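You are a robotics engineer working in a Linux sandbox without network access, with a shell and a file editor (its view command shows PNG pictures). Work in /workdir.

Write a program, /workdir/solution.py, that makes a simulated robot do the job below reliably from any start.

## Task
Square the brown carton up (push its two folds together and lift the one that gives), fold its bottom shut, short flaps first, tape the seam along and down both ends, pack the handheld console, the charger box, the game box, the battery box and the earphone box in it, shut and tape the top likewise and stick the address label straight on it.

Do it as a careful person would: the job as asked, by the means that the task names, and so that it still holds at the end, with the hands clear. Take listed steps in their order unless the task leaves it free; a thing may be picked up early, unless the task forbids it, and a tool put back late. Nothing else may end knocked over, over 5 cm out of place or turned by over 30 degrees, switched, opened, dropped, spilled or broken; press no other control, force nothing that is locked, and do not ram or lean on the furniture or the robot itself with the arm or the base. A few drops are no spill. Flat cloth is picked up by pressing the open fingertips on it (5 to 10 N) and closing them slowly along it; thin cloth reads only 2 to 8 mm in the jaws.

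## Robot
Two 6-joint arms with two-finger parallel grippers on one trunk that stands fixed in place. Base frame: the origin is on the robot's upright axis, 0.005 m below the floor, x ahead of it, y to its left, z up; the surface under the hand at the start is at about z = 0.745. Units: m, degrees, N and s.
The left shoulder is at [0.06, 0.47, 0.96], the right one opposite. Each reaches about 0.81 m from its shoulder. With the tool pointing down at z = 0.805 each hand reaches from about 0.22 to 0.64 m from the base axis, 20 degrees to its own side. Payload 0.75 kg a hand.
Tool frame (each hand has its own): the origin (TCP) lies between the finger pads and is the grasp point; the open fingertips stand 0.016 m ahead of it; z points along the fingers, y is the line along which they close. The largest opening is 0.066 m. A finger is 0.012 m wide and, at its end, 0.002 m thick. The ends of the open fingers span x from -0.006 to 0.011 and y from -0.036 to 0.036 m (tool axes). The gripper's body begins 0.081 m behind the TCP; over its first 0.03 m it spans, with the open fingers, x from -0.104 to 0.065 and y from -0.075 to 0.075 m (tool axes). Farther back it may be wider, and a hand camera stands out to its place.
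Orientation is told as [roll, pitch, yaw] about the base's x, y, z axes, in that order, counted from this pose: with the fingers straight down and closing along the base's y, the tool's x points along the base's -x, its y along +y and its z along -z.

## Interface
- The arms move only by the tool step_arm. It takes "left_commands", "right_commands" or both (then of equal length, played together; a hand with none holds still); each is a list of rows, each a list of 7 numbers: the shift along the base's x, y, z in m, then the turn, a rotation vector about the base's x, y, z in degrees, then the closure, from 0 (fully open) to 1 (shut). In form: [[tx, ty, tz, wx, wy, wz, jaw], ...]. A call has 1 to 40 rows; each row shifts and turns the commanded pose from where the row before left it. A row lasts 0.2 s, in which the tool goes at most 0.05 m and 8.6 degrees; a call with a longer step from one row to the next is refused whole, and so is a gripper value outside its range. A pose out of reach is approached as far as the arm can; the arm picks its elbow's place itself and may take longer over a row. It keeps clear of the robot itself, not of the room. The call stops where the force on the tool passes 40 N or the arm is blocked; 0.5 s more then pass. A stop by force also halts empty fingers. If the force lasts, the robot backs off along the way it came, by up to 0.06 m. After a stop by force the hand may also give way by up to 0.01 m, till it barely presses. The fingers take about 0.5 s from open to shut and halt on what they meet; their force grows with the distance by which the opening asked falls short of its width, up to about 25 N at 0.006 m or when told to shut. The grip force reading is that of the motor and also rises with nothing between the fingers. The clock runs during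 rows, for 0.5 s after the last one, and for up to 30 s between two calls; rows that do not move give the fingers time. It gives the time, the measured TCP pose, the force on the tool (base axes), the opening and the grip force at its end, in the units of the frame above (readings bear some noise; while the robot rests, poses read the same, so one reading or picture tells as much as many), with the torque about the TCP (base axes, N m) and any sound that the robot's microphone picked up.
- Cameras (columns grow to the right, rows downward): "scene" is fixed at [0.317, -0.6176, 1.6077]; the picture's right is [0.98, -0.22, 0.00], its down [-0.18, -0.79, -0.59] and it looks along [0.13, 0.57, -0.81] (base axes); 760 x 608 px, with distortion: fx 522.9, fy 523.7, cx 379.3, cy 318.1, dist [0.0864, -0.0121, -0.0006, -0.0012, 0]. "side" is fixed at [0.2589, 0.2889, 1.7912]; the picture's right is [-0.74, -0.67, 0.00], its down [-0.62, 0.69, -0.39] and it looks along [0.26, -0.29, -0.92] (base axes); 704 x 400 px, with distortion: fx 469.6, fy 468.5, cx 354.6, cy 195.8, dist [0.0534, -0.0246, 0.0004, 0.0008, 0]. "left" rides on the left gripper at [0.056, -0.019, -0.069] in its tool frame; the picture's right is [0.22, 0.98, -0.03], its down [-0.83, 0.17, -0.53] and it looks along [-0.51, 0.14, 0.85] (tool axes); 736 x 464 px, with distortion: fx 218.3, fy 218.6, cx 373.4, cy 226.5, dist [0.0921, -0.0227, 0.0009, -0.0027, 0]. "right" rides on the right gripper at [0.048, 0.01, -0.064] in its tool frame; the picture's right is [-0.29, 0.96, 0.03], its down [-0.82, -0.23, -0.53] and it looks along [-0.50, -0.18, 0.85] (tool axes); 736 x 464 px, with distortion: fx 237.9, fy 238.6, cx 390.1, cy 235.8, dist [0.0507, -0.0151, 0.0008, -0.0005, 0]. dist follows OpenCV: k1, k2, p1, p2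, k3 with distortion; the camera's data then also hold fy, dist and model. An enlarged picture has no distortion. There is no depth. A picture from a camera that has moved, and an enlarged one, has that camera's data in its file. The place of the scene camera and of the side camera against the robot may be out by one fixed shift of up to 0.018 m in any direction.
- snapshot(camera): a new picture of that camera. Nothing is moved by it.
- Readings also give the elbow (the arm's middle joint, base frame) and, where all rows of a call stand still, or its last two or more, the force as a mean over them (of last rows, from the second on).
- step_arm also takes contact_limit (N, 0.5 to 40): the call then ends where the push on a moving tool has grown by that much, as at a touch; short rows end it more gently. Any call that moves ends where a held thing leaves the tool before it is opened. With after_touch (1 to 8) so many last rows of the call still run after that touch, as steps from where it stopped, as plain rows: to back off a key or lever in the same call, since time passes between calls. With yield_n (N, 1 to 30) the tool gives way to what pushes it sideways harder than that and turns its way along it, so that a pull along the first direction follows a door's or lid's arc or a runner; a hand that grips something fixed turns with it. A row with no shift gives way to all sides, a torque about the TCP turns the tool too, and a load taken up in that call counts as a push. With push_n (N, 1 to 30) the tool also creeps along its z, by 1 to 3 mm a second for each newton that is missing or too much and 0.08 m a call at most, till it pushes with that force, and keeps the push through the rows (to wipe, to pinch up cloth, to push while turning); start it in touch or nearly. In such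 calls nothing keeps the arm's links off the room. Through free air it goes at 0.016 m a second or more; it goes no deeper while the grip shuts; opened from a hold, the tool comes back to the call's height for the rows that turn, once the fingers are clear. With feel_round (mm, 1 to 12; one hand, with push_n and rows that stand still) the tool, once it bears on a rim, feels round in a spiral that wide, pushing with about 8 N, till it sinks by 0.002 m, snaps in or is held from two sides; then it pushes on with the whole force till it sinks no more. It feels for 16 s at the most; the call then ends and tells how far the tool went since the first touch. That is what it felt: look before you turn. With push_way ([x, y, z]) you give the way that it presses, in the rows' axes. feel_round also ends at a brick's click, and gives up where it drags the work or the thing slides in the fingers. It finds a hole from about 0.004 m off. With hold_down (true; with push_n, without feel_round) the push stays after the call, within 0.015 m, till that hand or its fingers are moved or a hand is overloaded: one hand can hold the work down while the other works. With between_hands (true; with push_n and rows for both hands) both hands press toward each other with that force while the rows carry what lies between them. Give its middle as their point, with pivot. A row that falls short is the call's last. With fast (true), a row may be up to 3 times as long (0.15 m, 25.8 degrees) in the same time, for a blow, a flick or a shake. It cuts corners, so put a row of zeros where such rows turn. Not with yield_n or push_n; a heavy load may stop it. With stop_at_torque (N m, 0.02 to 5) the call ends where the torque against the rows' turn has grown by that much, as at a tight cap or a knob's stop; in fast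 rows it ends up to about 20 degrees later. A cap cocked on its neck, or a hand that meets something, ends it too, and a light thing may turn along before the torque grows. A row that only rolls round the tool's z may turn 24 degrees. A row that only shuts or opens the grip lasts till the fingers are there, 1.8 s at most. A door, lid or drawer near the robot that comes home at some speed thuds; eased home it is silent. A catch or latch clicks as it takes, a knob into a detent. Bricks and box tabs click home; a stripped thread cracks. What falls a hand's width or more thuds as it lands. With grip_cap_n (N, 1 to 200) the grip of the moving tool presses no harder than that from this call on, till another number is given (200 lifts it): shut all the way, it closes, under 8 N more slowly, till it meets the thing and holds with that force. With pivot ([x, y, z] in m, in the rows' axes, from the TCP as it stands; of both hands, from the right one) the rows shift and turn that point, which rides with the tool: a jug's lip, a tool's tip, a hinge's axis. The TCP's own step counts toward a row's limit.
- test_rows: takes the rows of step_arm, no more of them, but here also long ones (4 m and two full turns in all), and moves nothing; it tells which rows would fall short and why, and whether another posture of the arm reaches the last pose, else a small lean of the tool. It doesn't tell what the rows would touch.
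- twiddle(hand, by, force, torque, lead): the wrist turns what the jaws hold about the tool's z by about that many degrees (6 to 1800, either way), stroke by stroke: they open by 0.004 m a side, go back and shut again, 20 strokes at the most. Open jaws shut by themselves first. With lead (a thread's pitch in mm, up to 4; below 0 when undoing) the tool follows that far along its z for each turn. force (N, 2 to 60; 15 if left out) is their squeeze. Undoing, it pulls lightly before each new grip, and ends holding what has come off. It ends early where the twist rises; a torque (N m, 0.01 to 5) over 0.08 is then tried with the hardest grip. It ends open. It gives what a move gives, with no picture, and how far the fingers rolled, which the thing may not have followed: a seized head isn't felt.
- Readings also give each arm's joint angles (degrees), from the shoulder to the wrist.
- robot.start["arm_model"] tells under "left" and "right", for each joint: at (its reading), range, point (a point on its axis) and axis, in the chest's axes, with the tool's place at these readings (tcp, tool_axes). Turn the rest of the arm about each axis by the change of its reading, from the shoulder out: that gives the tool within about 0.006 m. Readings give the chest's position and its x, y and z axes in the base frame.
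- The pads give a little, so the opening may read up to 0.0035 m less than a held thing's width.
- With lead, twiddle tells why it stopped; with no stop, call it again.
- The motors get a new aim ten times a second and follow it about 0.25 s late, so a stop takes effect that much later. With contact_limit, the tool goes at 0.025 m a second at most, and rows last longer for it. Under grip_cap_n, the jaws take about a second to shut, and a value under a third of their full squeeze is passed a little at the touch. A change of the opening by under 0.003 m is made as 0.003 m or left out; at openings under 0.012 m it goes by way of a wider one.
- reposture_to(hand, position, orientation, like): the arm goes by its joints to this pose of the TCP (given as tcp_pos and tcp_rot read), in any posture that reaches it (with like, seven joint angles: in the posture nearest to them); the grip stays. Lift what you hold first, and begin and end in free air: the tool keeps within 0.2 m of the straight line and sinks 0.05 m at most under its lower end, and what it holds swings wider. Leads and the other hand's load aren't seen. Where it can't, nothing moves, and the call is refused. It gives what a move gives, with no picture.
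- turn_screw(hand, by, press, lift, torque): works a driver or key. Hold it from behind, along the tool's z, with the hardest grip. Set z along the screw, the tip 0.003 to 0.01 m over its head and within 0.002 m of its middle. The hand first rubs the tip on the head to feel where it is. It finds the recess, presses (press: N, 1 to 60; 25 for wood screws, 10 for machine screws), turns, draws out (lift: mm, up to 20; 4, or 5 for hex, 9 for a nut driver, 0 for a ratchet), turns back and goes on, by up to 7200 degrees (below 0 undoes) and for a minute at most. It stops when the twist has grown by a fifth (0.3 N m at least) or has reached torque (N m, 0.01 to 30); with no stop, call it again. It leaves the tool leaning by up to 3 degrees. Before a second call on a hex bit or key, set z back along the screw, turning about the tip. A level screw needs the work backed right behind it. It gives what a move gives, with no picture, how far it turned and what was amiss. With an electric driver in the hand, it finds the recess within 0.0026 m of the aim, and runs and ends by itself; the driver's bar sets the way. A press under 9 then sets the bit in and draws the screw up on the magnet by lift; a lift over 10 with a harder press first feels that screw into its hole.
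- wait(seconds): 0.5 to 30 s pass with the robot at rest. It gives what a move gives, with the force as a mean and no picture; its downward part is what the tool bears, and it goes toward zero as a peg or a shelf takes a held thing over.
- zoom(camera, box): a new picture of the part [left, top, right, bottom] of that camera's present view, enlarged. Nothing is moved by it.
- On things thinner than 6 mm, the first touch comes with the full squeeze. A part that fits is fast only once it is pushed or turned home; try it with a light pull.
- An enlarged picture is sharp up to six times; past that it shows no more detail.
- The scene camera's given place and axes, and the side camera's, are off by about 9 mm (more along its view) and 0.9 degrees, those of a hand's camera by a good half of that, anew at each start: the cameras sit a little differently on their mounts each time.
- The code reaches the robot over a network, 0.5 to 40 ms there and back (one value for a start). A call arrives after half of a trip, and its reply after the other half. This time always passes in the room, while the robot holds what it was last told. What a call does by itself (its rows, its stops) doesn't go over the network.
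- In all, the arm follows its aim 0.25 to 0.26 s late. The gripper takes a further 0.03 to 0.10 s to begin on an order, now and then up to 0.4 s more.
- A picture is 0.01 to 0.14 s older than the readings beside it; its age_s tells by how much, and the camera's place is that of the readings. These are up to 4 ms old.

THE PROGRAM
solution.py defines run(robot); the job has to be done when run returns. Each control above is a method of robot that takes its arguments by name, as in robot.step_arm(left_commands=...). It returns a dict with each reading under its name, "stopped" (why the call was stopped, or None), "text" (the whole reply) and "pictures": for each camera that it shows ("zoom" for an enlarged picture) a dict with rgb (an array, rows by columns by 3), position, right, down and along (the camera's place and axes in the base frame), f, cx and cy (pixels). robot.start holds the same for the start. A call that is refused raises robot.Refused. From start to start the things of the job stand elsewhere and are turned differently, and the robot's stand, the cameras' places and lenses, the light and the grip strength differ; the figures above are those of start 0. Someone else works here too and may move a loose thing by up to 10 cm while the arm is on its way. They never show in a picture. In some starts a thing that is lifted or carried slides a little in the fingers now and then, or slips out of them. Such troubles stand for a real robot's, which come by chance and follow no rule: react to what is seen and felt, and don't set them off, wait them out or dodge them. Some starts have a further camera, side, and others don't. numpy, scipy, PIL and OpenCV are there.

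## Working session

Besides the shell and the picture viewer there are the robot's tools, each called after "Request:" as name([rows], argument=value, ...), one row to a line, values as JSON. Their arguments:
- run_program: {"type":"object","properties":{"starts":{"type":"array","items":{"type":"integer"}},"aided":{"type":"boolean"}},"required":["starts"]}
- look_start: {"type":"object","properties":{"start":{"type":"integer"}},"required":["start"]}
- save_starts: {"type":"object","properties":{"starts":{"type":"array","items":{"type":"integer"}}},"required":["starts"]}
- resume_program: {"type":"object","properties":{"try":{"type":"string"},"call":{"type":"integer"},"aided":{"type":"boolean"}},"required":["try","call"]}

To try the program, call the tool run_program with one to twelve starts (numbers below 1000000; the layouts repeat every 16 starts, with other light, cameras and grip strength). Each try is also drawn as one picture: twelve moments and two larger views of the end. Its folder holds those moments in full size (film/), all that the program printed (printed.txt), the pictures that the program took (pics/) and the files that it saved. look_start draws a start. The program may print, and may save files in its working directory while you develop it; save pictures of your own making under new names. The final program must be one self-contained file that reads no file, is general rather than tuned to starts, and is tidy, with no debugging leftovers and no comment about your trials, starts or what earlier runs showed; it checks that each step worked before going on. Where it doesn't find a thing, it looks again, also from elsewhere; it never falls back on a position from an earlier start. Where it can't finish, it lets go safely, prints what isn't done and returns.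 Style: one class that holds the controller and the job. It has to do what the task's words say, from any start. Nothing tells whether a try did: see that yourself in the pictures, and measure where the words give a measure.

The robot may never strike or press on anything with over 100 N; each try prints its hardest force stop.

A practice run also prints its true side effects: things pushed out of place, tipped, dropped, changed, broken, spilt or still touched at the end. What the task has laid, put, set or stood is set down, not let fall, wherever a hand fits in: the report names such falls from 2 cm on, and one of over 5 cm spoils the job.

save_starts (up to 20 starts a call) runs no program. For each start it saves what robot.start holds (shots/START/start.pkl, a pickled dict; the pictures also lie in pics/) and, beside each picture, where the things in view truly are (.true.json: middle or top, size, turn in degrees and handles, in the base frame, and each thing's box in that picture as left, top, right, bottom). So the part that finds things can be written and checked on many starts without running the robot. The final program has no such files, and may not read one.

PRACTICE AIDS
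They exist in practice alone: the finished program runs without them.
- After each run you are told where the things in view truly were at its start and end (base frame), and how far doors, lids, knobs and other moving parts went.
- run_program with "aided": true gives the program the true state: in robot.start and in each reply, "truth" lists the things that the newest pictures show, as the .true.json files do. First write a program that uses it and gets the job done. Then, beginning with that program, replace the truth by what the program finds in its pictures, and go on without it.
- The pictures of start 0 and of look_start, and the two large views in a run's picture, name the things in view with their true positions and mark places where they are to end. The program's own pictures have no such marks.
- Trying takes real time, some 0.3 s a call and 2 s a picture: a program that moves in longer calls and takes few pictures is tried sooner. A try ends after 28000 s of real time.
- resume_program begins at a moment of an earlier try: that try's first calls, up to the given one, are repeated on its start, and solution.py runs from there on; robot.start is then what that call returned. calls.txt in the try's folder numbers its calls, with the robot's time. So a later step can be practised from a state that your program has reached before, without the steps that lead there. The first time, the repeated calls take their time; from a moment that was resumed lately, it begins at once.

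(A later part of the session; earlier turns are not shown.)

```bash
cd /workdir && sed -n 1,280p src/d_job.py
```

```text
    # ------------------------------------------------------------------ squaring up

    def achieve(self, step, see, done, failure, tries=4):
        """Repeats a step till it is seen to have worked."""
        while not done():
            if not tries:
                raise RuntimeError(failure)
            tries -= 1
            try:
                step()
            except RuntimeError as mishap:
                failure = str(mishap)
                self.withdraw()
            see()

    def pressing(self, hand, place, force=0, toward=0):
        """The aim of nearly shut fingertips on a level surface; they lean out as far as the reach needs, and toward an obstacle."""
        reach = (place - SHOULDER[hand]) * [1, 1, 0] + toward
        return Aim(place, facing(unit(reach), np.interp(np.linalg.norm(reach), (0.47, 0.68), (0, 38))), 0.75, -force * Z)

    def on_table(self, spot, height=0.0):
        """The place above a spot, with the level directions along its heading and to the left of that."""
        return np.array([spot[0], spot[1], self.table + height]), *level(spot[2])

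    def roomiest(self):
        """The spot for the flat carton that leaves the fingers room beside the boards and the tape roll."""
        def room(spot):
            middle, u, away = self.on_table(spot)
            fingers = np.array([middle + along * u + aside * away for along in (-0.125, 0.273) for aside in (-0.038, 0, 0.038)])
            card = outline(np.r_[(middle + 0.075 * u)[:2], spot[2]], (0.375, 0.25), 9)
            gaps = [outside(board, BOARD, points).min() + spare for board in self.boards for points, spare in ((fingers, 0), (card, 0.012))]
            return min(0.024, np.linalg.norm(fingers - roll, axis=1).min() - 0.068, 0.595 - np.linalg.norm(fingers[4] - SHOULDER["right"]), *gaps)

        middle, a, b = self.on_table(self.gun)
        roll, best = middle + ROLL @ np.array([a, b, Z]), np.array([0.46, 0.11, -90])
        spots = best + np.mgrid[-0.08:0.03:0.02, -0.05:0.05:0.004, -20:21:4].reshape(3, -1).T
        merits = [room(spot) - np.sum(((spot - best) * [0.8, 0.8, 0.002]) ** 2) for spot in (self.sleeve[:3], *spots)]
        return self.sleeve[:3] if merits[0] > max(merits) - 0.005 else spots[np.argmax(merits[1:])]

    def make_room(self):
        """Slides the flat carton to where the fingers can get down beside both folds."""
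        def pressing(spot, height, force):
            middle, u, _ = self.on_table(spot, height)
            return self.pressing("left", middle - 0.05 * u, force), self.pressing("right", middle + 0.2 * u, force)

        for _ in range(3):
            start, end = self.sleeve[:3], self.roomiest()
            if np.abs((end - start) * [1, 1, 0.002]).max() < 0.005:
                return
            self.fly(*pressing(start, 0.04, 0))
            self.together([pressing(start, 0.01, 0), *[pressing(spot, 0.01, 5) for spot in np.linspace(start, end, 4)],
                           pressing(end, 0.01, 0), pressing(end, 0.05, 0)], speed=0.05, spin=15)
            self.sleeve[:3] = end
            self.see_sleeve()

    def open_sleeve(self):
        """Pushes the two folds together and lifts the right one, which gives."""
        def at_folds(apart, height, force=0, lift=0.0):
            middle, u, _ = self.on_table(start, height)
            return (Aim(middle - (0.117 + apart) * u + lift / 10 * Z, facing(u, 12), 0, force * u - min(force, 10) * Z),
                    Aim(middle + (0.267 + apart) * u + (lift + 0.001) * Z, facing(-u, -8), 0, -force * u - min(force, 3) * Z))

        def opened(angle, force, share):
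            middle, u, _ = self.on_table(start + share * (end - start))
            foot, top = middle - 0.117 * u + max(0.003, angle / 10000) * Z, middle + 0.117 * u + 0.15 * lean(u, Z, angle) - 0.006 * Z
            way = unit(top - foot)
            return Aim(foot, facing(u, max(12, angle - 48)), 0, force * way), Aim(top, facing(-u, np.interp(angle, (30, 80), (-8, 10))), 0, -force * way)

        self.make_room()
        start, end = self.sleeve[:3].copy(), np.array([0.465, np.clip(self.sleeve[1] - 0.03, 0.04, 0.08), -90])
        self.fly(*at_folds(0.006, 0.08))
        self.fly(*at_folds(0.006, 0.02), speed=0.1)
        self.together([at_folds(0.006, 0.001), [Aim(push=-5 * Z)] * 2], speed=0.03)
        heights = [self.pose(hand).place[2] - 0.001 for hand in HANDS]
        if max(heights) > min(self.table + 0.005, min(heights) + 0.0035):
            raise RuntimeError("the fingers are not down beside the folds")
        self.table = np.mean(heights)
        self.together([at_folds(0, 0.001, 2), at_folds(0, 0.001, 22)], speed=0.03)
        self.together([at_folds(0, 0.001, force, lift) for force, lift in ((25, 0.006), (28, 0.012), (30, 0.018))], speed=0.015)
        self.together([opened(*stage) for stage in ((8, 24, 0), (12, 18, 0), (20, 14, 0))], speed=0.04, spin=15)
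        if np.linalg.norm(self.pose("left").place - self.pose("right").place) < 0.36:
            raise RuntimeError("a fold has slipped from the fingers")
        self.together([opened(*stage) for stage in ((30, 10, 0), (40, 8, 0.1), (55, 7, 0.6), (70, 6, 1), (82, 5, 1))], speed=0.04, spin=15)
        self.call("wait", seconds=3)
        self.together([opened(*stage) for stage in ((65, 2, 1), (50, 1, 1), (36, 0, 1))], speed=0.05)
        self.move(self.shifted("left", 0.1 * Z + 0.02 * Y), self.shifted("right", 0.06 * Z - 0.03 * Y))
        self.sleeve = np.r_[end, 32]

    def square_sleeve(self):
        """Holds the lowest flap down and bends the walls past square, so that they spring back to square."""
        middle, u, away = self.on_table(self.sleeve)
        flap, holding = middle - 0.113 * away + 0.03 * u, facing(away, 49)

        def at_wall(angle, off=0.0):
            return Aim(middle + (0.116 + off) * u + 0.15 * lean(u, Z, angle) - np.interp(angle, (32, 44), (0.009, 0.018)) * lean(u, Z, max(angle, 90)),
                       facing(-u, np.interp(angle, (55, 125), (8, 45))), 0)

        angle = self.sleeve[3]
        self.fly([Aim(flap - 0.05 * away + 0.14 * Z, holding), Aim(flap - 0.012 * away + 0.03 * Z)], at_wall(angle + 8, 0.035))
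        self.move([Aim(flap + 0.016 * Z), Aim(flap + 0.01 * Z, push=-13 * Z)], at_wall(angle, 0.012), speed=0.05)
        self.move(right=[at_wall(a) for a in np.linspace(angle, 139, 14)], speed=0.08)
        self.call("wait", seconds=5)
        self.move(right=[at_wall(a) for a in np.linspace(130, 70, 7)])
        self.move([Aim(flap + 0.02 * Z, push=0), Aim(flap + 0.08 * Z - 0.025 * away), Aim(flap + 0.17 * Z - 0.07 * away)], self.shifted("right", 0.05 * u + 0.05 * Z))
        self.sleeve[3] = 88

    def stand_up(self):
        """Takes the lying carton by its upper near flap and stands it on its far end."""
        middle, u, away = self.on_table(self.sleeve)
        edge = middle + (self.rim - DEEP / 2) * away
        flap, axes = middle + SHORT * lean(u, Z, self.sleeve[3]) + 0.002 * Z - 0.1 * away - 0.015 * u, tool(lean(away, u, 32), Z)

        def carried(angle, lift):
            end, _, across = self.on_table(ABREAST)
            share = angle / 90
            turned = turn((share * (ABREAST[2] - self.sleeve[2]) + 10 * np.sin(np.pi * share)) * Z) @ turn(-1.02 * angle * u)
            return Aim(edge + share * (end - (SHORT / 2 + 0.009) * across - edge) + lift * Z + turned @ (flap - edge), turned @ axes)

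        self.fly([Aim(flap - 0.06 * away + 0.07 * Z, axes, 0.2), Aim(flap - 0.046 * away)])
        self.move(Aim(flap), speed=0.07)
        self.clasp("left", "the flap", 0.004, 0.003)
        self.move([carried(*stage) for stage in ((15, 0), (40, 0), (65, 0.01), (90, 0.03))])
        self.move(carried(90, 0.003), speed=0.05)
        self.release("left")
        self.move(self.shifted("left", 0.05 * Z - 0.04 * u, 0.2))

    # ------------------------------------------------------------------ flaps

    def fold_short_flaps(self):
        """Folds both short flaps at once, then bends them far in so that they stay down."""
        if self.rim == LOW:
            self.bring_to(ABREAST, 2.2)
        middle, e, _ = self.on_table(self.carton, self.rim - 0.002)

        def spread(angle):
            inward = level(self.carton[2] + np.interp(angle, (8, 25), (self.carton[3], 0)))[0]
            return [Aim(middle - side * LONG / 2 * e + 0.058 * lean(Z, side * inward, angle) - 0.005 * lean(side * inward, -Z, angle),
                        facing(side * inward, np.interp(angle, (15, 50), (86, 60))), 0) for side in (1, -1)]

        def pointed(angle, radius=0.055):
            tilt = np.interp(angle, (90, 150), (25, 12))
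            return [Aim(middle - LONG / 2 * way + radius * lean(Z, way, angle) - 0.002 * lean(way, -Z, angle) + 0.02 * np.cross(Z, e),
                        turn(15 * e) @ tool(lean(-Z, way, tilt), -e), 1) for way in (e, -e)]

        self.fly(*[[aim._replace(place=aim.place + 0.05 * Z), aim] for aim in spread(-30)])
        self.together([spread(angle) for angle in range(-15, 40, 10)], speed=0.025)
        self.together([spread(angle) for angle in (*range(45, 100, 10), 95, 95, 70, 45, 20)], speed=0.06)
        self.fly(*pointed(0, 0.085))
        self.together([pointed(angle) for angle in range(20, 151, 10)], speed=0.06)
        self.call("wait", seconds=8)
        self.together([pointed(angle) for angle in range(135, 0, -20)])
        self.carton[3:6] = 0, 84, 84

    def clamp(self, spot, height, apart=0.0, force=0):
        """The aims of the shut hands against the carton's end walls; they lean clear of upright short flaps, and the right one rolls back as far as its reach needs."""
        middle, e, _ = self.on_table(spot, height)

        def against(way, tilt, roll):
            return Aim(middle - (LONG / 2 + 0.004 + apart) * way, turn(roll * e) @ tool(lean(-Z, way, tilt), -e), 1, force * way)

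        rolls = np.arange(12, 61, 4)
        bends = [inverse("right", *against(-e, 44, roll)[:2])[2] for roll in rolls]
        return against(e, 24 if self.carton[4] > 45 else 44, -10), against(-e, 44, np.interp(58, bends, rolls))

    def slide_to(self, spot):
        """Slides and turns the carton between both hands."""
        start, height = self.carton[:3], min(self.rim - 0.023, 0.135)
        self.fly(*map(list, zip(self.clamp(start, height + 0.13, 0.025), self.clamp(start, height, 0.018))))
        self.together([self.clamp(start, height), *[self.clamp(at, height, 0, 10) for at in np.linspace(start, spot, 8)],
                       self.clamp(spot, height), self.clamp(spot, height, 0.02)], speed=0.06, spin=25)
        self.carton[:3] = spot
        self.fly(*self.clamp(spot, height + 0.13, 0.025))

    def bring_to(self, spot, slack=1.0):
        def there():
            return np.all(np.abs(self.carton[:3] - spot) / slack < (0.011, 0.011, 3.5))

        self.achieve(partial(self.slide_to, spot), self.see_carton, there, "the carton does not slide into place")

    def aslant(self):
        """The spot for taping: clear of the gun's board and of the robot's bench, and so near that the right shoulder can lift the gun at both ends."""
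        for y in np.arange(0.414, 0.5, 0.003):
            reach = np.array([np.sqrt(max(0.3 ** 2, 0.535 ** 2 - y ** 2)), y])
            spot = np.r_[SHOULDER["right"][:2] + reach, heading(reach) - 90]
            if outside(self.boards[0], BOARD, outline(spot, (LONG, SHORT))).min() > 0.02:
                break
        return spot

    def fold_long_flaps(self):
        """Folds both long flaps at once and holds them down till their creases have set."""
        middle, e, across = self.on_table(self.carton, self.rim + 0.002)

        def spread(angle, off=0.0):
            return [Aim(middle + along * e - (SHORT / 2 + off) * way + FLAP * lean(Z, way, angle) - 0.022 * lean(Z, way, max(angle, 17 - tilt) + 13),
                        facing(way, tilt), 0) for way, along, tilt in ((-across, -0.062, 58), (across, -0.015, 27))]

        first = min(self.carton[6:]) - 5
        self.fly(*[[aim._replace(place=aim.place + 0.035 * Z), aim] for aim in spread(first, 0.02)])
        self.together([spread(angle) for angle in np.linspace(first, 90, 16)] + [[Aim(push=-10 * Z)] * 2], speed=0.06)
        self.call("wait", seconds=8)
        self.together([[Aim(push=0)] * 2] + [spread(angle) for angle in (70, 45, 20)])
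        self.carton[6:] = 45

    # ------------------------------------------------------------------ tape

    def at_gun(self, tilt, height=0.0, back=0.0, jaw=None, leaning=0):
        """The aim at which the right hand, tilted toward the roller, has the handle of the lying gun; it may lean away from the label feeder."""
        middle, a, b = self.on_table(self.gun, 0.037 + height)
        axes = turn(-leaning * a) @ tool(lean(-Z, a, tilt), -b)
        return Aim(middle + GRIP @ np.array([a, b, Z]) - leaning / 4000 * b - back * lean(-Z, a, tilt), axes, jaw)

    def take_gun(self, tilt):
        self.fly(right=[self.at_gun(tilt, 0.1, 0.07, 0.45, 9), self.at_gun(tilt, 0.02, 0.07, 0.45, 9)])
        self.see_gun(glance=True)
        self.fly(right=self.at_gun(tilt, 0, 0.07, 0.45, 9), speed=0.1)
        self.move(right=[self.at_gun(tilt, 0, 0, 0.45, 9), self.at_gun(tilt, 0, 0, 0.58, 8), self.at_gun(tilt)], speed=0.06, spin=12)
        self.clasp("right", "the tape gun", 0.0217, 0.003)
        hand, (middle, a, b) = self.pose("right"), self.on_table(self.gun, 0.037)
        self.held = (middle - hand.place) @ hand.axes, hand.axes.T @ np.column_stack([a, b, Z])
        self.load["right"] = GUN_WEIGHT / 2

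    def shift_gun(self, spot):
        self.take_gun(5)
        self.move(right=self.at_gun(5, 0.008))
        self.gun[:3] = spot
        self.move(right=self.at_gun(5, 0.008), speed=0.04, spin=12)
        self.leave_gun(5)

    def bring_gun_to(self, spot):
        """Sees that the gun lies at a spot, or a little ahead of it."""
        def there():
            return np.all(np.abs(self.gun[:3] - spot - (0.012, 0, -3)) < (0.021, 0.02, 8))

        self.see_gun()
        self.achieve(partial(self.shift_gun, spot), self.see_gun, there, "the tape gun is out of place")

    def see_gun_in_hand(self):
        hand = self.pose("right")
        place, axes = hand.place + hand.axes @ self.held[0], hand.axes @ self.held[1]
        self.fly(self.vantage("left", np.array([0.4, 0.1, 1.08]), place))
        found, score = fit(self.look(place, 0.18, HANDS), partial(loose_shape, gun_body(), place, axes), np.zeros(6), (0.025, 0.003, 0.012, 2, 20, 2))
        if score < 0.15:
            raise RuntimeError("the tape gun has slipped")
        self.held = (place + axes @ found[:3] - hand.place) @ hand.axes, self.held[1] @ turn(found[3:])

    def rolling(self, along, height, tilt, push=0 * Z):
        """The aim that sets the gun's roller so far along the seam and above the rim, with its handle tilted toward the near end."""
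        middle, e, across = self.on_table(self.carton, self.rim + height)
        gun = np.column_stack([lean(-Z, e, tilt), lean(e, Z, tilt), -across])
        axes = gun @ self.held[1].T
        roller = middle + along * e
        place = roller - gun @ ROLLER - axes @ self.held[0]
        torque = (np.cross(roller - place, push) + np.cross(roller + gun @ (0.7 * ROLL - ROLLER) - place, GUN_WEIGHT * Z)) @ across
        lever = torque / max(18, self.now["right_finger_force"])  # a long one pries the fingers apart, so the hand has to turn farther
        return Aim(place, turn(np.interp(abs(lever), (0.0167, 0.054), (0, 12)) * np.sign(lever) * across) @ axes, 1, push)

    def upending(self, share, lift=0.0):
        """The aim that tips the gun up about its roller, at its place on the board: a weak grip cannot hold it level."""
        middle, a, b = self.on_table(self.gun, 0.037 + lift)
        lying, toe = np.column_stack([a, b, Z]), ROLLER + [0.008, -0.008, -0.029]
        gun = turn(-share ** 2 * (20 + self.gun[2]) * Z) @ turn(45 * share * b) @ turn(55 * share ** 2 * a) @ lying
        axes = gun @ self.held[1].T
        return Aim(middle + (lying - gun) @ toe - axes @ self.held[0], axes, 1, 0)

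    def tape(self):
        """Fetches the gun from where the hand clears the robot's bench, tapes the seam and lays the gun back."""
        tilt, home = 28 if self.rim == TALL else 35, self.gun_home
        self.bring_to(self.aslant())
        self.bring_gun_to(np.r_[home[:2] + max(0, 0.435 - home[0]) * level(home[2])[0][:2], min(home[2], 3)])
        self.take_gun(tilt)
        self.move(right=[self.upending(share) for share in np.linspace(0.2, 1, 5)], spin=25)
        self.load["right"] = GUN_WEIGHT
        try:
            self.move(right=self.upending(1, 0.1))
            self.fly(right=self.rolling(0.15, 0.03, -12))
            self.see_gun_in_hand()
            self.roll_tape()
        finally:
            if self.width("right") > 0.015:
```

```bash
cd /workdir && sed -n 280,560p src/d_job.py
```

```text
            if self.width("right") > 0.015:
                self.return_gun(tilt)

    def return_gun(self, tilt):
        hand, (middle, e, across) = self.pose("right"), self.on_table(self.carton)
        along = (hand.place + hand.axes @ (self.held[0] + self.held[1] @ ROLLER) - middle) @ e
        clear = self.rolling(along, 0.05, np.interp(along, (-0.15, 0.15), (20, -10)))
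        for nearer in (0, 0.04, 0.08):
            with suppress(RuntimeError):
                self.move(right=clear._replace(place=clear.place - nearer * across))
                break
        self.fly(self.shifted("left", 0.07 * Z + 0.03 * Y))
        self.fly(right=[self.rolling(0.15, 0.06, -10), self.upending(1, 0.1), self.upending(1, 0.02)])
        self.load["right"] = GUN_WEIGHT / 2
        self.move(right=[self.upending(share, 0.004) for share in np.linspace(1, 0, 6)], speed=0.06, spin=25)
        self.leave_gun(tilt)

    def roll_tape(self):
        """Rolls tape up the far end, along the seam and down the near end, while the left hand holds the flaps shut."""
        middle, e, across = self.on_table(self.carton, self.rim + 0.006)
        astride, aside = middle - 0.05 * e, middle - 0.045 * e + 0.057 * across
        self.fly(Aim(astride + 0.08 * Z, facing(e, 35), 0), self.rolling(0.14, -0.01, -45))
        self.move([Aim(astride + 0.02 * Z), Aim(astride, push=-14 * Z)], speed=0.06)
        pace = dict(speed=0.04, spin=20)
        self.move([Aim(), Aim(push=6 * e - 14 * Z)], [self.rolling(0.127, -0.016, -58), self.rolling(0.125, -0.016, -58, -7 * e)], **pace)
        self.move(right=self.rolling(0.125, -0.05, -58, -7 * e), **pace)
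        self.move(right=[self.rolling(0.125, -0.05, -45, -6 * e), self.rolling(0.125, 0.004, -45, -6 * e)], **pace)
        self.move(Aim(push=-14 * Z), [self.rolling(0.128, 0.006, -40), self.rolling(0.125, 0.028, -20), self.rolling(0.092, 0.026, 8)], **pace)
        self.move(right=[self.rolling(0.092, 0.016, 10), self.rolling(0.092, 0.016, 10, -8 * Z)], **pace)
        self.move(right=self.rolling(0.112, 0.016, 10, -7 * Z), **pace)
        self.move(right=[self.rolling(0.114, 0.026, 10), self.rolling(0.092, 0.026, 10), self.rolling(0.092, 0.016, 10, -8 * Z)], **pace)
        self.move(right=self.rolling(0.05, 0.016, 10, -8 * Z), **pace)
        self.move(Aim(astride + 0.03 * Z, push=0), speed=0.05)
        self.fly(Aim(aside + 0.03 * Z, facing(lean(across, -e, 25), -35), 0.4))
        self.move([Aim(aside + 0.003 * Z), Aim(aside, push=-15 * Z)], speed=0.05)
        self.move(right=[self.rolling(-0.06, 0.016, 15, -8 * Z), self.rolling(-0.095, 0.016, 22, -8 * Z)], **pace)
        self.move(right=[self.rolling(-0.12, 0.016, 28, -7 * Z), self.rolling(-0.134, 0.006, 42), self.rolling(-0.135, -0.022, 54)], **pace)
        self.move(Aim(push=-7 * e - 16 * Z), self.rolling(-0.125, -0.024, 56, 7 * e), **pace)
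        self.move(right=self.rolling(-0.125, -0.004, 56, 7 * e), **pace)
        self.move(right=[self.rolling(-0.135, -0.004, 54), self.rolling(-0.135, -0.018, 56), self.rolling(-0.125, -0.02, 58, 7 * e)], **pace)
        self.move(right=self.rolling(-0.125, -0.05, 58, 7 * e), **pace)
        self.move(right=[self.rolling(-0.125, -0.052, 45, 6 * e), self.rolling(-0.127, -0.052, 33, 4 * e)], **pace)
        self.move(Aim(push=-14 * Z), self.rolling(-0.15, -0.05, 33), **pace)
        self.carton[4:] = 90

    def leave_gun(self, tilt):
        self.load["right"] = 0
        self.move(right=self.upending(0), speed=0.03)
        self.grip("right", 0.58)
        self.move(right=[self.at_gun(tilt, 0, 0, 0.5, 9), self.at_gun(tilt, 0, 0.07, 0.5, 9), self.at_gun(tilt, 0.1, 0.07, 0.5, 9)], spin=15)

    # ------------------------------------------------------------------ packing

    def lay_down(self):
        """Lifts the carton between both hands, at its centre of gravity, and rolls it onto its far wall."""
        def rolled(spot, roll, height, apart=0.0, force=0):
            middle, e, _ = self.on_table(spot, height)
            return [Aim(middle - (LONG / 2 + 0.003 + apart) * way, turn(roll * e) @ tool(lean(-Z, way, 56), -e), 1, force * way) for way in (e, -e)]

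        self.bring_to(ABREAST)
        start, end = self.carton[:3] - 0.004 * X, ABREAST + 0.03 * X
        self.fly(*map(list, zip(rolled(start, 25, 0.22, 0.04), rolled(start, 66, 0.135, 0.025), rolled(start, 66, 0.113, 0.02))))
        self.together([rolled(start, 66, 0.113), rolled(start, 66, 0.113, 0, 20), rolled(start, 66, 0.13, 0, 20)], speed=0.05)
        self.together([rolled(end, roll, 0.15, 0, 20) for roll in range(51, -25, -15)], spin=25)
        self.together([rolled(end, -24, 0.081, 0, 20), rolled(end, -24, 0.081), rolled(end, -24, 0.081, 0.012), rolled(end, -20, 0.11, 0.025)], speed=0.05)
        self.fly(*rolled(end, -10, 0.21, 0.04))
        self.sleeve = np.r_[end + 0.012 * X, 90]

    def splay_long_flaps(self):
        """Bends the long flaps far out, to make room for the hand."""
        def pulling(angle, radius=0.058):
            middle, e, across = self.on_table(self.carton, self.rim + 0.002)
            return [Aim(middle + 0.006 * e + SHORT / 2 * way + radius * lean(Z, way, angle), tool(lean(-Z, side * e, 33) + out * across, across), 1)
                    for way, side, out in ((across, 1, 0.32), (-across, -1, 0.1))]

        self.bring_to(ABREAST, 1.4)
        self.fly(*pulling(-12, 0.11))
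        self.together([pulling(angle) for angle in np.linspace(-22, 112, 11)], speed=0.08)
        self.call("wait", seconds=8)
        self.together([pulling(angle) for angle in (100, 70, 40)] + [pulling(20, 0.12)])
        self.carton[6:] = -65

    def grasp_height(self, name):
        """How far above an item's foot the fingertips take it."""
        return max(0.006, size_of(name, self.items[name])[2] - 0.016)

    def gap_to_others(self, name, points):
        return min((outside(item, size_of(other, item), points).min() for other, item in self.items.items() if other != name), default=1)

    def gap_to_wall(self, points):
        foot, _, beyond = self.on_table(self.wall)
        return np.min((foot - points) @ beyond)

    def grasp_of(self, name, spot):
        """The roomiest upright grasp of an item at a spot: how much room it leaves, and the tool's axes."""
        middle, size = self.on_table(spot, 0.012)[0], size_of(name, self.items[name])
        grasps = []
        for quarter in range(0, 4, 1 if size[0] == size[1] else 2):
            a, b = level(spot[2] + 90 * quarter)
            fingers = [middle + i * 0.012 * a + j * 0.045 * b for i in (-1, 1) for j in (-1, 1)]
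            body = [middle + 0.115 * a, middle - 0.065 * a, middle + 0.08 * b, middle - 0.08 * b]
            room = [(leeway(inverse("left", middle + lift * Z, tool(-Z, b))) - 4) / 500 for lift in (0, 0.07)]
            room += [middle[0] - 0.06 * abs(b[0]) - 0.215, outside(self.carton, (0.25, 0.32), body).min()]
            room += [self.gap_to_wall(body) - 0.015, self.gap_to_others(name, fingers) + 0.01]
            grasps.append((min(room) + a[0] / 1000, tool(-Z, b)))
        return max(grasps, key=lambda grasp: grasp[0])

    def handy_spot(self, name):
        """The nearest spot at which an item can be grasped, and whether other items are in its way there."""
        item = self.items[name]
        if self.grasp_of(name, item)[0] > 0:
            return item[:3], False
        blocked = []
        for far in np.arange(0.02, 0.25, 0.02):
            if blocked and far > np.linalg.norm(blocked[0] - item[:3]) + 0.03:
                break
            for spot in item[:3] + far * level(np.arange(0, 360, 20))[0]:
                if self.grasp_of(name, spot)[0] > 0.012:
                    if all(self.gap_to_others(name, outline(at, size_of(name, item))) > 0 for at in np.linspace(spot, item[:3], 8, endpoint=False)):
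                        return spot, False
                    blocked.append(spot)
        return (blocked + [item[:3]])[0], True

    def drag(self, name, spot):
        """Slides an item to a spot under the left fingertips."""
        item = self.items[name]
        start, end = (self.on_table(at, item[4] + size_of(name, item)[2] + 0.002)[0] for at in (item, spot))
        pressing = partial(self.pressing, "left", toward=0.6 * level(self.wall[2])[1] * (self.gap_to_wall(start) < 0.11))
        self.fly(pressing(start + 0.06 * Z))
        self.move([pressing(start), pressing(start, 8), pressing(end, 8), pressing(end), pressing(end + 0.05 * Z)], speed=0.05)

    def pick(self, name):
        """Takes an item up in the left hand."""
        def over(height, jaw=0.0):
            item = self.items[name]
            return Aim(self.on_table(item, item[4] + self.grasp_height(name) + height)[0], turn((item[2] - first) * Z) @ axes, jaw)

        first, axes = self.items[name][2], self.grasp_of(name, self.items[name])[1]
        high = over(0.14).place
        self.fly([Aim(high + 0.04 * unit(SHOULDER["left"] + 0.3 * X - high), axes, 0), over(0.065)])
        self.items[name], score = self.fit_item([self.eye_view("left")], name, self.items[name], (0.015, 0.015, 12, 0.02, 0.001))
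        if score < 0.25:
            raise RuntimeError(f"the {name} is no longer where it was")
        self.fly(over(0.035), speed=0.08)
        self.move(over(0), speed=0.04)
        if self.pose("left").place[2] > over(0.005).place[2]:
            raise RuntimeError(f"the fingers are not down beside the {name}")
        self.clasp("left", f"the {name}", size_of(name, self.items[name])[1], 0.007, 14)
        self.move(over(0.065, 1), speed=0.08)

    def stow(self, name):
        """Sets the held item down in its berth. In an end berth the hand leans, to clear the short flap."""
        along, aside = ITEMS[name][2]
        floor = 0.004 + sum(size_of(other, item)[2] for other, item in self.packed.items() if ITEMS[other][2] == (along, aside))
        middle, e, across = self.on_table(self.carton, self.grasp_height(name))

        def over(along, height, tilt, share=1.0):
            return Aim(middle + along * e + share * aside * across + height * Z, tool(lean(-Z, e, tilt), -e))

        tilt = 24 * np.sign(along)
        way_in = [over(-0.03, 0.21, 15, 0), over(-0.01, 0.15, 0, 0.3), over(0.95 * along, 0.105, tilt, 0.6), over(along, floor + 0.04, tilt)]
        self.fly([Aim(middle - 0.25 * e + 0.21 * Z), way_in[0]])
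        self.move(way_in[1:], speed=0.08)
        self.move(over(along, floor + abs(tilt) / 1600, tilt), speed=0.04)
        self.items[name][[0, 1, 2, 4]] = *over(along, 0, 0).place[:2], self.carton[2] + 90, floor + 0.002
        self.release("left")
        self.move(way_in[::-1])

    def pack_next(self):
        """Packs an item that can be grasped, or slides one to where it can."""
        self.bring_to(ABREAST, 2.2)
        spots = {name: self.handy_spot(name) for name in self.items}
        name = min(spots, key=lambda name: spots[name][1])
        if np.any(spots[name][0] != self.items[name][:3]):
            self.drag(name, spots[name][0])
        else:
            self.pick(name)
            self.stow(name)

    # ------------------------------------------------------------------ label

    def at_label(self, spot, height, pitch, back=0.0, jaw=None):
        """The aim at which the right hand, from the right, pinches the near corner of a label that lies level at a spot."""
        middle, a, b = self.on_table(spot, height)
        return Aim(middle - 0.049 * a - 0.023 * b - back * lean(b, -Z, 10), tool(lean(lean(b, a, -16), -Z, pitch), Z), jaw)

    def label_spot(self):
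        return self.carton[:3] - 0.029 * level(self.carton[2])[1]

    def fetch_label(self):
        """Peels the label off its feeder and holds it over its place."""
        self.see_label()
        pitch = np.interp(self.label[0], (0.28, 0.37), (44, 30))
        self.fly(right=[self.at_label(self.label, height, pitch, 0.04, 0) for height in (0.18, 0.12)])
        self.see_label(glance=True)
        self.fly(right=[self.at_label(self.label, height, pitch, 0.04, 0.65) for height in (0.12, 0.083)], speed=0.1)
        self.move(right=self.at_label(self.label, 0.083, pitch), speed=0.04)
        self.grip("right", 1)
        self.move(right=self.at_label(self.label, 0.14, pitch), speed=0.025)
        self.move(right=self.at_label(self.label, 0.26, 30))
        self.fly(right=[self.at_label((0.5, -0.28, -10), 0.26, 25), *[self.at_label(self.label_spot(), height, 6) for height in (0.24, 0.18)]], speed=0.12)

    def see_label_at(self, height, droop):
        """How far (x, y, heading) from its place the label is, which hangs or lies at about that height; None if it is not there."""
        spot = self.label_spot()
        at = self.on_table(spot, height)[0]
        self.fly(self.vantage("left", at + [-0.05, 0.19, 0.17], at))
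        found, score = fit(self.look(at, 0.12, ["left"]), label_shape, [*spot, at[2], droop, 0], (0.025, 0.025, 20, 0.006, droop, droop / 2))
        return found[:3] - spot if score > 0.3 else None

    def stick_label(self):
        """Lays the label along the seam, holds it with the left hand while the right lets go, and presses it down all over."""
        def see():
            self.label_miss = self.see_label_at(0.18, 22)

        self.bring_to((0.445, 0.01, -67))
        self.achieve(self.fetch_label, see, lambda: self.label_miss is not None, "the label does not come off its feeder")
        swing = np.array([0, 0.002, 2.7])  # as the drooping label flattens out
        spot, (middle, e, _) = self.label_spot() - self.label_miss - swing, self.on_table(self.label_spot(), self.rim + 0.005)
        self.fly(Aim(middle + 0.04 * e + 0.11 * Z, facing(e, 30), 0.3), self.at_label(spot, 0.17, 6))
        self.move(right=self.at_label(spot, 0.12, 6), speed=0.03)
        self.move([Aim(middle + 0.04 * e), Aim(push=-6 * Z)], speed=0.05)
        self.grip("right", 0.85)
        self.move(right=self.at_label(spot, 0.122, 6, 0.04), speed=0.02)
        self.fly(right=[self.at_label(spot, 0.14, 20, 0.06), self.at_label(spot + [0, -0.15, 0], 0.22, 45, 0.06)])
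        for jaw, first in ((0.2, 0.048), (0.7, -0.048)):
            for along in np.linspace(first, -first, 7):
                self.move([self.shifted("left", 0.012 * Z), Aim(middle + along * e + 0.012 * Z, jaw=jaw), Aim(middle + along * e), Aim(push=-8 * Z)], speed=0.06)
        self.move(self.shifted("left", 0.06 * Z))
        self.see_carton(0, 0)
        miss = self.see_label_at(self.rim + 0.003, 0)
        if miss is None or abs(miss[2]) > 6:
            raise RuntimeError("the label does not lie straight on the carton")

    # ------------------------------------------------------------------ the whole job

    def steps(self):
        """The names of the job's steps, each with what does it."""
        def until(*arguments):
            return partial(self.achieve, *arguments)

        def shutting(end):
            yield f"fold the {end}'s short flaps", until(self.fold_short_flaps, partial(self.see_carton, short=90), lambda: min(self.carton[4:6]) > 70, "a short flap stays up")
            yield f"turn the {end}'s seam toward the gun", lambda: self.bring_to(self.aslant())
            yield f"fold the {end}'s long flaps", until(self.fold_long_flaps, partial(self.see_carton, long=110), lambda: min(self.carton[6:]) > 25, "a long flap stays up")
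            yield f"tape the {end}", until(self.tape, self.see_tape, lambda: self.taped[self.rim], "the tape has gaps", 5)

        yield "survey the room", self.survey
        yield "find the things", self.find_things
        yield "open the carton", until(self.open_sleeve, self.see_sleeve, lambda: self.sleeve[3] > 20, "the carton stays flat")
        yield "square it up", until(self.square_sleeve, self.see_sleeve, lambda: self.sleeve[3] > 78, "the walls spring back")
        yield "stand it up", until(self.stand_up, self.see_rest, lambda: self.upright, "the carton does not stand")
        yield from shutting("bottom")
        yield "turn it over", until(lambda: self.lay_down() if self.upright else self.stand_up(), self.see_rest, lambda: self.upright and self.rim == LOW, "the carton does not turn", 6)
        yield "spread the top flaps", until(self.splay_long_flaps, partial(self.see_carton, long=70), lambda: max(self.carton[6:]) < -45, "a long flap stays up")
        yield "find the items", self.see_items
        yield "pack them", until(self.pack_next, self.see_packing, lambda: len(self.packed) == len(ITEMS), "an item does not go in", 18)
        yield from shutting("top")
        yield "stick the label on", self.stick_label
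        yield "put the gun back", lambda: self.bring_gun_to(self.gun_home)

    def run(self):
        names, steps = zip(*self.steps())
        for done, step in enumerate(steps):
            try:
                step()
            except (RuntimeError, self.robot.Refused) as failure:
                print(f"Stopped because {failure}. Not done: {', '.join(names[done:])}.")
                self.withdraw()
                return
        print("The carton is packed, taped and labelled.")
```

```bash
cd /workdir && cat dev/harness.py; cat tools/final.sh tools/dd.sh tools/build.sh tools/res.sh tools/brief.sh; cat tmp/pre.py; cat tmp/i1.py
```

```text
# ======================= development harness (not part of the final program)
import sys, pickle, time, builtins, traceback, os
np.set_printoptions(precision=3, suppress=True, linewidth=220)
_LOG = open('log.txt', 'w')
def print(*a, **k): builtins.print(*a, **k, file=_LOG, flush=True)
def r(v, k=1, n=0): return np.round(np.asarray(v, float) * k, n).astype(int if n == 0 else float).tolist()
SHORTN = lambda n: n[13:].replace(' bottom flap', 'B').replace(' top flap', 'T').replace(' wall', 'W')

class Dev(Job):
    verbose = False
    def __init__(s, robot, resume=None):
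        if resume:
            s.__dict__.update(pickle.load(open('/workdir/runs/%s.pkl' % resume, 'rb'))); s.robot = robot; s.now = robot.start; s.T = {}; s.__dict__.setdefault('gun_home', s.gun[:3].copy()); s.items, s.packed = ({n: np.r_[v, 0][:6] for n, v in d.items()} for d in (s.items, s.packed))
        else:
            s.n = 0; s.T = {}; s.ever = {}; s.stage = 'start'; s.nl = 0; s.note(robot.start); Job.__init__(s, robot)
    def save(s, tag):
        pickle.dump({k: v for k, v in s.__dict__.items() if k not in ('robot', 'now', 'verbose', 'chunk', 'deep')}, open(tag + '.pkl', 'wb'))
        print('== %s call %d t %.0f cpu %.0f' % (tag, s.n, s.now['time'], time.process_time()))
    def note(s, reply):
        for t in reply.get('truth') or []: s.T[t['name']] = s.ever[t['name']] = t
    def call(s, control, **kw):
        if control in ('step_arm',): s.T = {}
        k = len(s.sounds); reply = Job.call(s, control, **kw); s.n += 1; s.note(reply)
        extra = [l for l in reply['text'].split('\n') if not l.startswith(('time', 'left_', 'right_', 'chest', 'left joints', 'right joints', 'stops so', 'heard'))]
        if extra and control in ('step_arm', 'wait') and not DRY: reply.get('stopped') or print('  !!', s.n, extra)
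        if set(s.sounds[k:]) - {'rip', 'snap'}: print('  heard', s.n, s.sounds[k:])
        if s.verbose and control == 'step_arm': s.show([h for h in HANDS if h + '_commands' in kw])
        return reply
    chunk = 0; deep = False
    def play(s, paths, *a, **k):
        if not s.chunk or DRY: return Job.play(s, paths, *a, **k)
        for i in range(0, max(map(len, paths.values())), s.chunk):
            Job.play(s, {h: p[i:i + s.chunk] or p[-1:] for h, p in paths.items()}, *a, **k)
    def show(s, hands=HANDS):
        o = []
        for h in hands:
            a, g = s.pose(h), forward(h, s.goal[h])
            o += [h[0], r(a.place, 1e3), 'err', r(a.place - g.place, 1e3), 'F', r(s.force(h)), 'w%.1f/%d' % (1e3 * s.width(h), s.now[h + '_finger_force']), 'q3', r(s.goal[h][2])]
            if s.deep and h == 'right':
                c = s.command[h]; o += ['\n      q', r(s.joints(h)), 'cmd-q', r(inverse(h, c[0] + TIP * c[1][:, 2], c[1]) + s.offset[h] - s.joints(h), 1, 1), 'tau', r(jacobian(a) @ np.r_[s.now[h + '_wrist_force'], s.now[h + '_moment']], -1, 1), 'own', r(own_weight(a)[1:5], -1, 1)]
        print('  ', s.n, *o, s.state())
    def state(s):
        o = ' '.join(sorted('%s=%d' % (SHORTN(n), t['now']) for n, t in s.T.items() if 'now' in t and abs(t['now']) > .9))
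        c = s.T.get('brown carton')
        return o + (' C%s %d/%d' % (r(c['centre'], 1e3), c['yaw'], c['tilt']) if c else '')
    def adjust(s, shots):
        c = Job.adjust(s, shots); print('adjust', *c.values())
        pickle.dump([(c, dict(p, rgb=cv2.imencode('.png', p['rgb'])[1]), g) for c, p, g in shots], open('shots.pkl', 'wb')); return c
    def look(s, at, half, *a, **k):
        if DRY: return []
        s.looking = True; views = Job.look(s, at, half, *a, **k); s.looking = False; s.keep(views, at=at, half=half); return views
    looking = False
    def eye_view(s, hand):
        if DRY: return s.view(*s.first['scene'])
        v = Job.eye_view(s, hand)
        if not s.looking: s.keep([v])
        return v
    def keep(s, views, **k):
        s.nl += 1
        if DRY: return
        state = {n: getattr(s, n) for n in ('table', 'sleeve', 'carton', 'rim', 'gun', 'held', 'label', 'subject') if hasattr(s, n)}
        pickle.dump(dict(k, views=[tuple(v._replace(rgb=cv2.imencode('.png', v.rgb)[1])) for v in views], truth=dict(s.T), ever=dict(s.ever), q={h: s.joints(h) for h in HANDS},
                         width={h: s.width(h) for h in HANDS}, stage=s.stage, state=state), open('look_%03d_%s.pkl' % (s.nl, s.stage), 'wb'))
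    def peek(s, at=None, half=.2, cameras=('scene',)):
        for c in cameras: s.shoot(c, *(() if c in HANDS else (s.on_table(s.carton, s.rim)[0] if at is None else at, half)))
    # ---- truth
    def true_sleeve(s):
        c = s.T.get('brown carton'); w = [180 - t['now'] if 'back' in n else t['now'] for n, t in s.T.items() if n.endswith(' wall')]
        if not w: return None
        if c: return np.array([*c['centre'][:2], c['yaw'], w[0]])
        for n, k in (('left', -.11), ('right', .11), ('back', 0)):
            t = s.T.get('brown carton %s wall' % n)
            if t:
                yaw = wrap(heading(t['axis']), 180) - 90; u = level(yaw)[0]
                return np.array([*(t['centre'] - u * (k + (.15 if n == 'back' else .075) * np.cos(np.radians(w[0]))))[:2], yaw, w[0]])
    def true_carton(s):
        part = 'bottom' if s.rim > .14 else 'top'; F = {n: s.T.get('brown carton %s %s flap' % (n, part)) for n in ('left', 'right', 'back', 'front')}
        out = s.carton.copy(); g = s.on_table(out)[0]; ys = {0: [], 90: []}; cs = []
        for n, t in F.items():
            if t: k = 90 * (n in ('left', 'right')); ys[k].append(out[2] + wrap(heading(t['axis']) - k - out[2], 180))
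        if not (ys[0] or ys[90]): return None
        out[2] = np.mean(ys[0] or ys[90]); out[3] = np.mean(ys[90] or ys[0]) - out[2]; e, l = level(out[2])[0], level(out[2] + out[3])[1]
        for n, t in F.items():
            if t:
                short = n in ('left', 'right'); w = e if short else l; sg = np.sign((t['pivot'] - g) @ w)
                cs.append(t['pivot'] - sg * w * (LONG if short else SHORT) / 2); out[(4 + (sg > 0)) if short else (6 + (sg < 0))] = t['now']
        out[:2] = np.mean(cs, 0)[:2]; return out

_fit = fit; SCORES = []
def fit(views, shape, guess, spread):
    if DRY: return np.array(guess, float), 1
    o = _fit(views, shape, guess, spread); SCORES.append(round(float(o[1]), 2)); return o
_tc = tape_contrast; CONTRAST = []
def tape_contrast(*a):
    CONTRAST.append(_tc(*a)); return CONTRAST[-1]
def scores():
    o = SCORES[:]; SCORES.clear(); return o

class Aided(Dev):
    """truth is used for the log only (and for dry runs)"""
    def survey(s):
        if not DRY: Job.survey(s)
    def spot(s, n, dy=0):
        t = s.T.get(n) or DRY and s.ever.get(n); return np.array([*t['centre'][:2], t['yaw'] + dy, t['centre'][2]]) if t else None
    def tell(s, what, got, true, k):
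        print('  %s %s' % (what, r(got, k)), '' if true is None else 'err %s' % r(got - true, k), scores(), '#%d' % s.nl)
    def find(s, what, *a, **k):
        s.subject = what; return Job.find(s, what, *a, **k)
    def find_things(s):
        if DRY:
            s.label = s.spot('address label', 90); a, b = level(s.label[2]); s.gun = s.label + np.r_[.059 * a + .118 * b, 0]
            if s.true_sleeve() is not None: s.sleeve = s.true_sleeve()
        Job.find_things(s)
        if DRY: s.wall = np.array([.6, .64 + .006 * s.label[2], s.label[2], 0]); s.boards = [s.label + np.r_[.065 * a + .058 * b, 0] - [0, 0, 90, 0]] + [s.spot(n) for n in s.ever if n == 'black job board']
        t = s.ever.get('address label'); print('  wall', r(s.wall, K4), 'boards', r(s.boards, K4), 'table', r(s.table, 1e3, 1), t and r(t['centre'][2] - .083, 1e3, 1))
    def roomiest(s):
        o = Job.roomiest(s); print('  room', r(o, K4[:3])); return o
    def withdraw(s):
        print('  MISHAP', s.n, sys.exc_info()[1]); s.show(); s.peek(at=(s.pose('left').place + s.pose('right').place) / 2, half=.3, cameras=s.fixed); Job.withdraw(s)
    def see_label_at(s, *a):
        s.subject = 'hanging'; o = Job.see_label_at(s, *a); t = s.spot('address label', 90)
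        print('  hanging', None if o is None else r(o, K4[:3], 1), None if t is None else r(t[:3] - s.label_spot(), K4[:3]), scores(), '#%d' % s.nl); return o
    def clasp(s, hand, what, width, *a):
        if DRY: s.expect = width
        Job.clasp(s, hand, what, width, *a); print('  clasp', what, r([width, s.width(hand)], 1e3, 1))
    def release(s, hand):
        Job.release(s, hand); s.expect = 0
    def see_rest(s):
        if DRY:
            next(s.looks(s.on_table(ABREAST, .09)[0], .2, BOTH_EYES)); s.upright = not s.upright; s.rim = LOW if s.taped[TALL] else TALL; s.carton = np.r_[ABREAST, np.zeros(5)]; return
        s.subject = 'rest'; Job.see_rest(s); s.tell(*(('stands', s.carton, s.true_carton(), K8) if s.upright else ('lies', s.sleeve, s.true_sleeve(), K8[:4])))
    def see_tape(s):
        CONTRAST.clear(); Job.see_tape(s); print('  tape', s.taped[s.rim], *[''.join('%x' % min(15, int(c * 10)) if c == c else '.' for c in cs) for cs in CONTRAST], '#%d' % s.nl)
        if DRY: s.taped[s.rim] = True
    def stow(s, name):
        Job.stow(s, name)
        if DRY: s.packed[name] = s.items[name]
    def see_packing(s):
        old = dict(s.packed)
        if DRY: s.keepitems, s.items = s.items, {}
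        Job.see_packing(s); m, e, l = s.on_table(s.carton)
        print('  inside', *['%s%s/%d' % (n[:3], r(np.array([e, l, Z]) @ (s.ever[n]['centre'] - m), 1e3), s.ever[n]['tilt']) for n in s.packed if n not in old and n in s.ever])
    def see_sleeve(s, *a, **k):
        Job.see_sleeve(s, *a, **k); s.tell('sleeve t%.1f' % (1e3 * s.table), s.sleeve, s.true_sleeve(), K8[:4])
    def see_carton(s, *a, **k):
        Job.see_carton(s, *a, **k); s.tell('carton', s.carton, None if DRY else s.true_carton(), K8)
    def see_gun(s, *a, **k):
        Job.see_gun(s, *a, **k); s.tell('gun', s.gun, s.spot('red tape gun'), K4)
    def see_label(s, *a, **k):
        Job.see_label(s, *a, **k); s.tell('label', s.label, s.spot('address label', 90), K4)
    def item_error(s, n, it):
        t = s.spot(n); return None if t is None else r([*(it[:2] - t[:2]), wrap(it[2] - t[2], 90 if 'ear' in n else 180), s.table + it[4] + size_of(n, it)[2] / 2 - t[3]], K4)
    def see_items(s, *a):
        s.subject = 'items'
        if DRY:
            old = s.__dict__.get('keepitems', {}); T = lambda n, t: np.array([*t['centre'][:2], t['yaw'], t['size'][0] / ITEMS[n][0][0], .008, 0])
            for t in SWEEPS[0]: s.fly(s.vantage('left', np.array([.2 + .3 * t[0], .21 + .5 * t[1], 1.13]), np.r_[t, .76]))
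            s.items = {n: old.get(n, T(n, s.ever[n])) for n in ITEMS if n not in s.packed}; return
        Job.see_items(s, *a); print('  items', *['%s%s%s' % (n[:3], '*' * int(it[5]), s.item_error(n, it)) for n, it in s.items.items()], scores(), '#%d' % s.nl)
    def fit_item(s, views, name, spot, spread):
        o = Job.fit_item(s, views, name, spot, spread)
        if spread[2] < 90: print('  item', name, r(o[0], [1e3, 1e3, 1, 100, 1e3, 1]), s.item_error(name, o[0]), scores())
        return o
    def drag(s, name, spot):
        print('  drag', name, s.items[name][:3], spot); Job.drag(s, name, spot); s.items[name][:3] = spot
    def true_held(s):
        g = s.T.get('red tape gun')
        if not g or DRY: return None
        p, R = s.pose('right')[:2]; G = (g['centre'] - p) @ R; H = (g['handles'][0] - p) @ R; A = s.held[1]
        return G, Rotation.align_vectors([H - G], [A @ [-.094, -.0172, 0]])[0].as_matrix() @ A
    def see_gun_in_hand(s):
        s.subject = 'held'; old = s.held; Job.see_gun_in_hand(s); D = lambda t, u: t and (r((t[0] - u[0]) @ u[1], 1e3), r(turn_of(t[1] @ u[1].T) @ u[1], 1, 1))
        print('  held', D(s.held, old), 'true-seen', D(s.true_held(), s.held), scores())
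    def state(s):
        o = Dev.state(s)
        if 'label' in s.stage: t = s.T.get('address label'); return t and '%s %s %s %s' % (t['centre'], t['yaw'], t['tilt'], t['foot_top_z'])
        if s.load['right'] > 3 and s.true_held():
            G, A = s.true_held(); p, R = s.pose('right')[:2]; c = s.true_carton(); m, e, l = s.on_table(s.carton if c is None else c, s.rim)
            o = 'roller %s slip %s box %s' % (r(np.array([e, l, Z]) @ (p + R @ (G + A @ ROLLER) - m), 1e3), r(turn_of(A @ s.held[1].T) @ s.held[1]), None if c is None else r(c * [1e3, 1e3, 1, 1, 1, 1, 1, 1]))
        return o

def drive(s, stages, first=None, last=None, verbose=()):
    names = [n for n, _ in stages]
    try:
        for n, f in stages[names.index(first) if first else 0: names.index(last) + 1 if last else None]:
            s.stage = n; s.verbose = n in verbose and not DRY; s.save(n); f()
        s.save('end')
    except Exception: print('\n'.join(l[:200] for l in traceback.format_exc().split('\n')[3:] if l[:3] != '   ')); s.show()

def chain(s):
    return list(zip('survey table open square stand short1 slide1 long1 tape1 flip splay items pack short2 slide3 long2 tape2 label tidy'.split(), [f for _, f in s.steps()]))
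K4 = np.array([1e3, 1e3, 1, 1e3]); K8 = np.array([1e3, 1e3, 1, 1, 1, 1, 1, 1])
DRY = bool(os.environ.get('DRY')); QUICK = False
#!/bin/bash
cd /workdir; cat src/a_head.py src/a2_sight.py src/b_core.py src/c_see.py src/d_job.py > solution.py; printf '\n\ndef run(robot):\n    Job(robot).run()\n' >> solution.py; python3 -m py_compile solution.py && wc -l solution.py
#!/bin/bash
# dd.sh 'stage regex' starts... : dry runs, chosen stages only
cd /workdir; P=$1; shift; tools/build.sh "s=Aided(robot); drive(s,chain(s),None,None,[n for n,_ in chain(s)][2:])"
for s in "$@"; do T=${T:-11.2} python3 tools/dry2.py $s | grep -E "^($P|!!|.*Error)" | sed -E 's/ gap=[0-9@]*//; s/[0-9]+f:lfingC[09]@[279]%//g; s/ +/ /g' | grep -Ev "^[a-z0-9]+ ?$" | sed "s/^/$s: /" | cut -c1-220; done
#!/bin/bash
# build.sh 'python lines for run(robot)'  -> solution.py with harness
cd /workdir; cat src/a_head.py src/a2_sight.py src/b_core.py src/c_see.py src/d_job.py dev/harness.py > solution.py; echo "def run(robot):" >> solution.py; echo "$1" | sed 's/^/    /' >> solution.py
#!/bin/bash
# res.sh RUN STAGE [LAST] : build for resuming; prints call number
cd /workdir; L=None; [ -n "$3" ] && L="'$3'"; tools/build.sh "s=Aided(robot,'$1/$2'); s.chunk=${CHUNK:-0}; ${PRE:-pass}; drive(s,chain(s),'$2',$L,[n for n,_ in chain(s)])"; grep "== $2 " runs/$1/log.txt
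#!/bin/bash
# brief.sh N : mishaps and the log's end for the N newest runs
cd /workdir; date; for R in $(ls -d runs/* | sort | tail -$1); do echo "#### $R $(grep '^==' $R/log.txt | tail -1 | cut -d' ' -f2,4) label $(grep hanging $R/log.txt | tail -1 | tr -d ' ' | cut -c8-) drags $(grep -c ' drag ' $R/log.txt) tapes $(grep -c '^  tape ' $R/log.txt)"; awk '/^==/{s=$2} /MISHAP|!!|heard|NOTE|Error/{print s,$0}' $R/log.txt | sed 's/  */ /g; s/the arms were stopped: stopped //; s/the force on the tool passed its limit//; s/(the readings.*//' | cut -c1-${3:-170} | head -${4:-8}; done
W = level(-30)[0]
for name, tilt, h, x, y in (('handheld console', 102, .12, .62, .48), ('charger box', 74, .05, .47, .38)):
    try:
        it = s.items[name]; s.pick(name); at = s.on_table((x, y, 0), h)[0]
        s.fly(Aim(np.r_[.48, y, .95], facing(X, 20))); s.fly(Aim(np.r_[.5, y - .1, .95], facing(level(-70)[0], 45)))
        s.fly([Aim(at + .1 * Z, facing(W, tilt)), Aim(at)]); s.release('left'); s.fly(Aim(at + .1 * Z - .03 * W)); s.fly(Aim(np.r_[.5, y - .1, .95], facing(level(-70)[0], 45)))
    except RuntimeError as e: print('NOTE', name, e); s.withdraw()
s.see_items()
exec(open('/workdir/tools/looks.py').read())
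run,ns=sys.argv[1],sys.argv[2].split(',')
D=[look(glob.glob('/workdir/runs/%s/look_%03d*'%(run,int(n)))[0]) for n in ns]; V=sum((d['views'] for d in D),[]); tb=D[0]['state']['table']; at=np.array([.5,.35,tb+.025])
for name in [n for n in ITEMS if n[:3] in sys.argv[3:]]:
    t=D[-1]['ever'][name]; sp=patches(V,ITEMS[name][1],at,(.33,.4),3); print(name,t['centre'],t['yaw'],t['tilt'],round(t['centre'][2]-tb-ITEMS[name][0][2]/2,3),sp.tolist()[:1]); t0=time.time()
    for face in range(4 if 'con' in name else 3):
        sh=partial(item_shape,name=name,table=tb); r_=.025+ITEMS[name][0][0]/8
        F=[fit(V,sh,(*sp[0],h,1,.02,0,0,face),(r_,r_,30,.06,.02,40,40,0)) for h in (-60,0,60)]; f=max(F,key=lambda f:f[1]); print(' ',face,f[0].round(3),[round(float(f[1]),2) for f in F])
    print(round(time.time()-t0,1))
```

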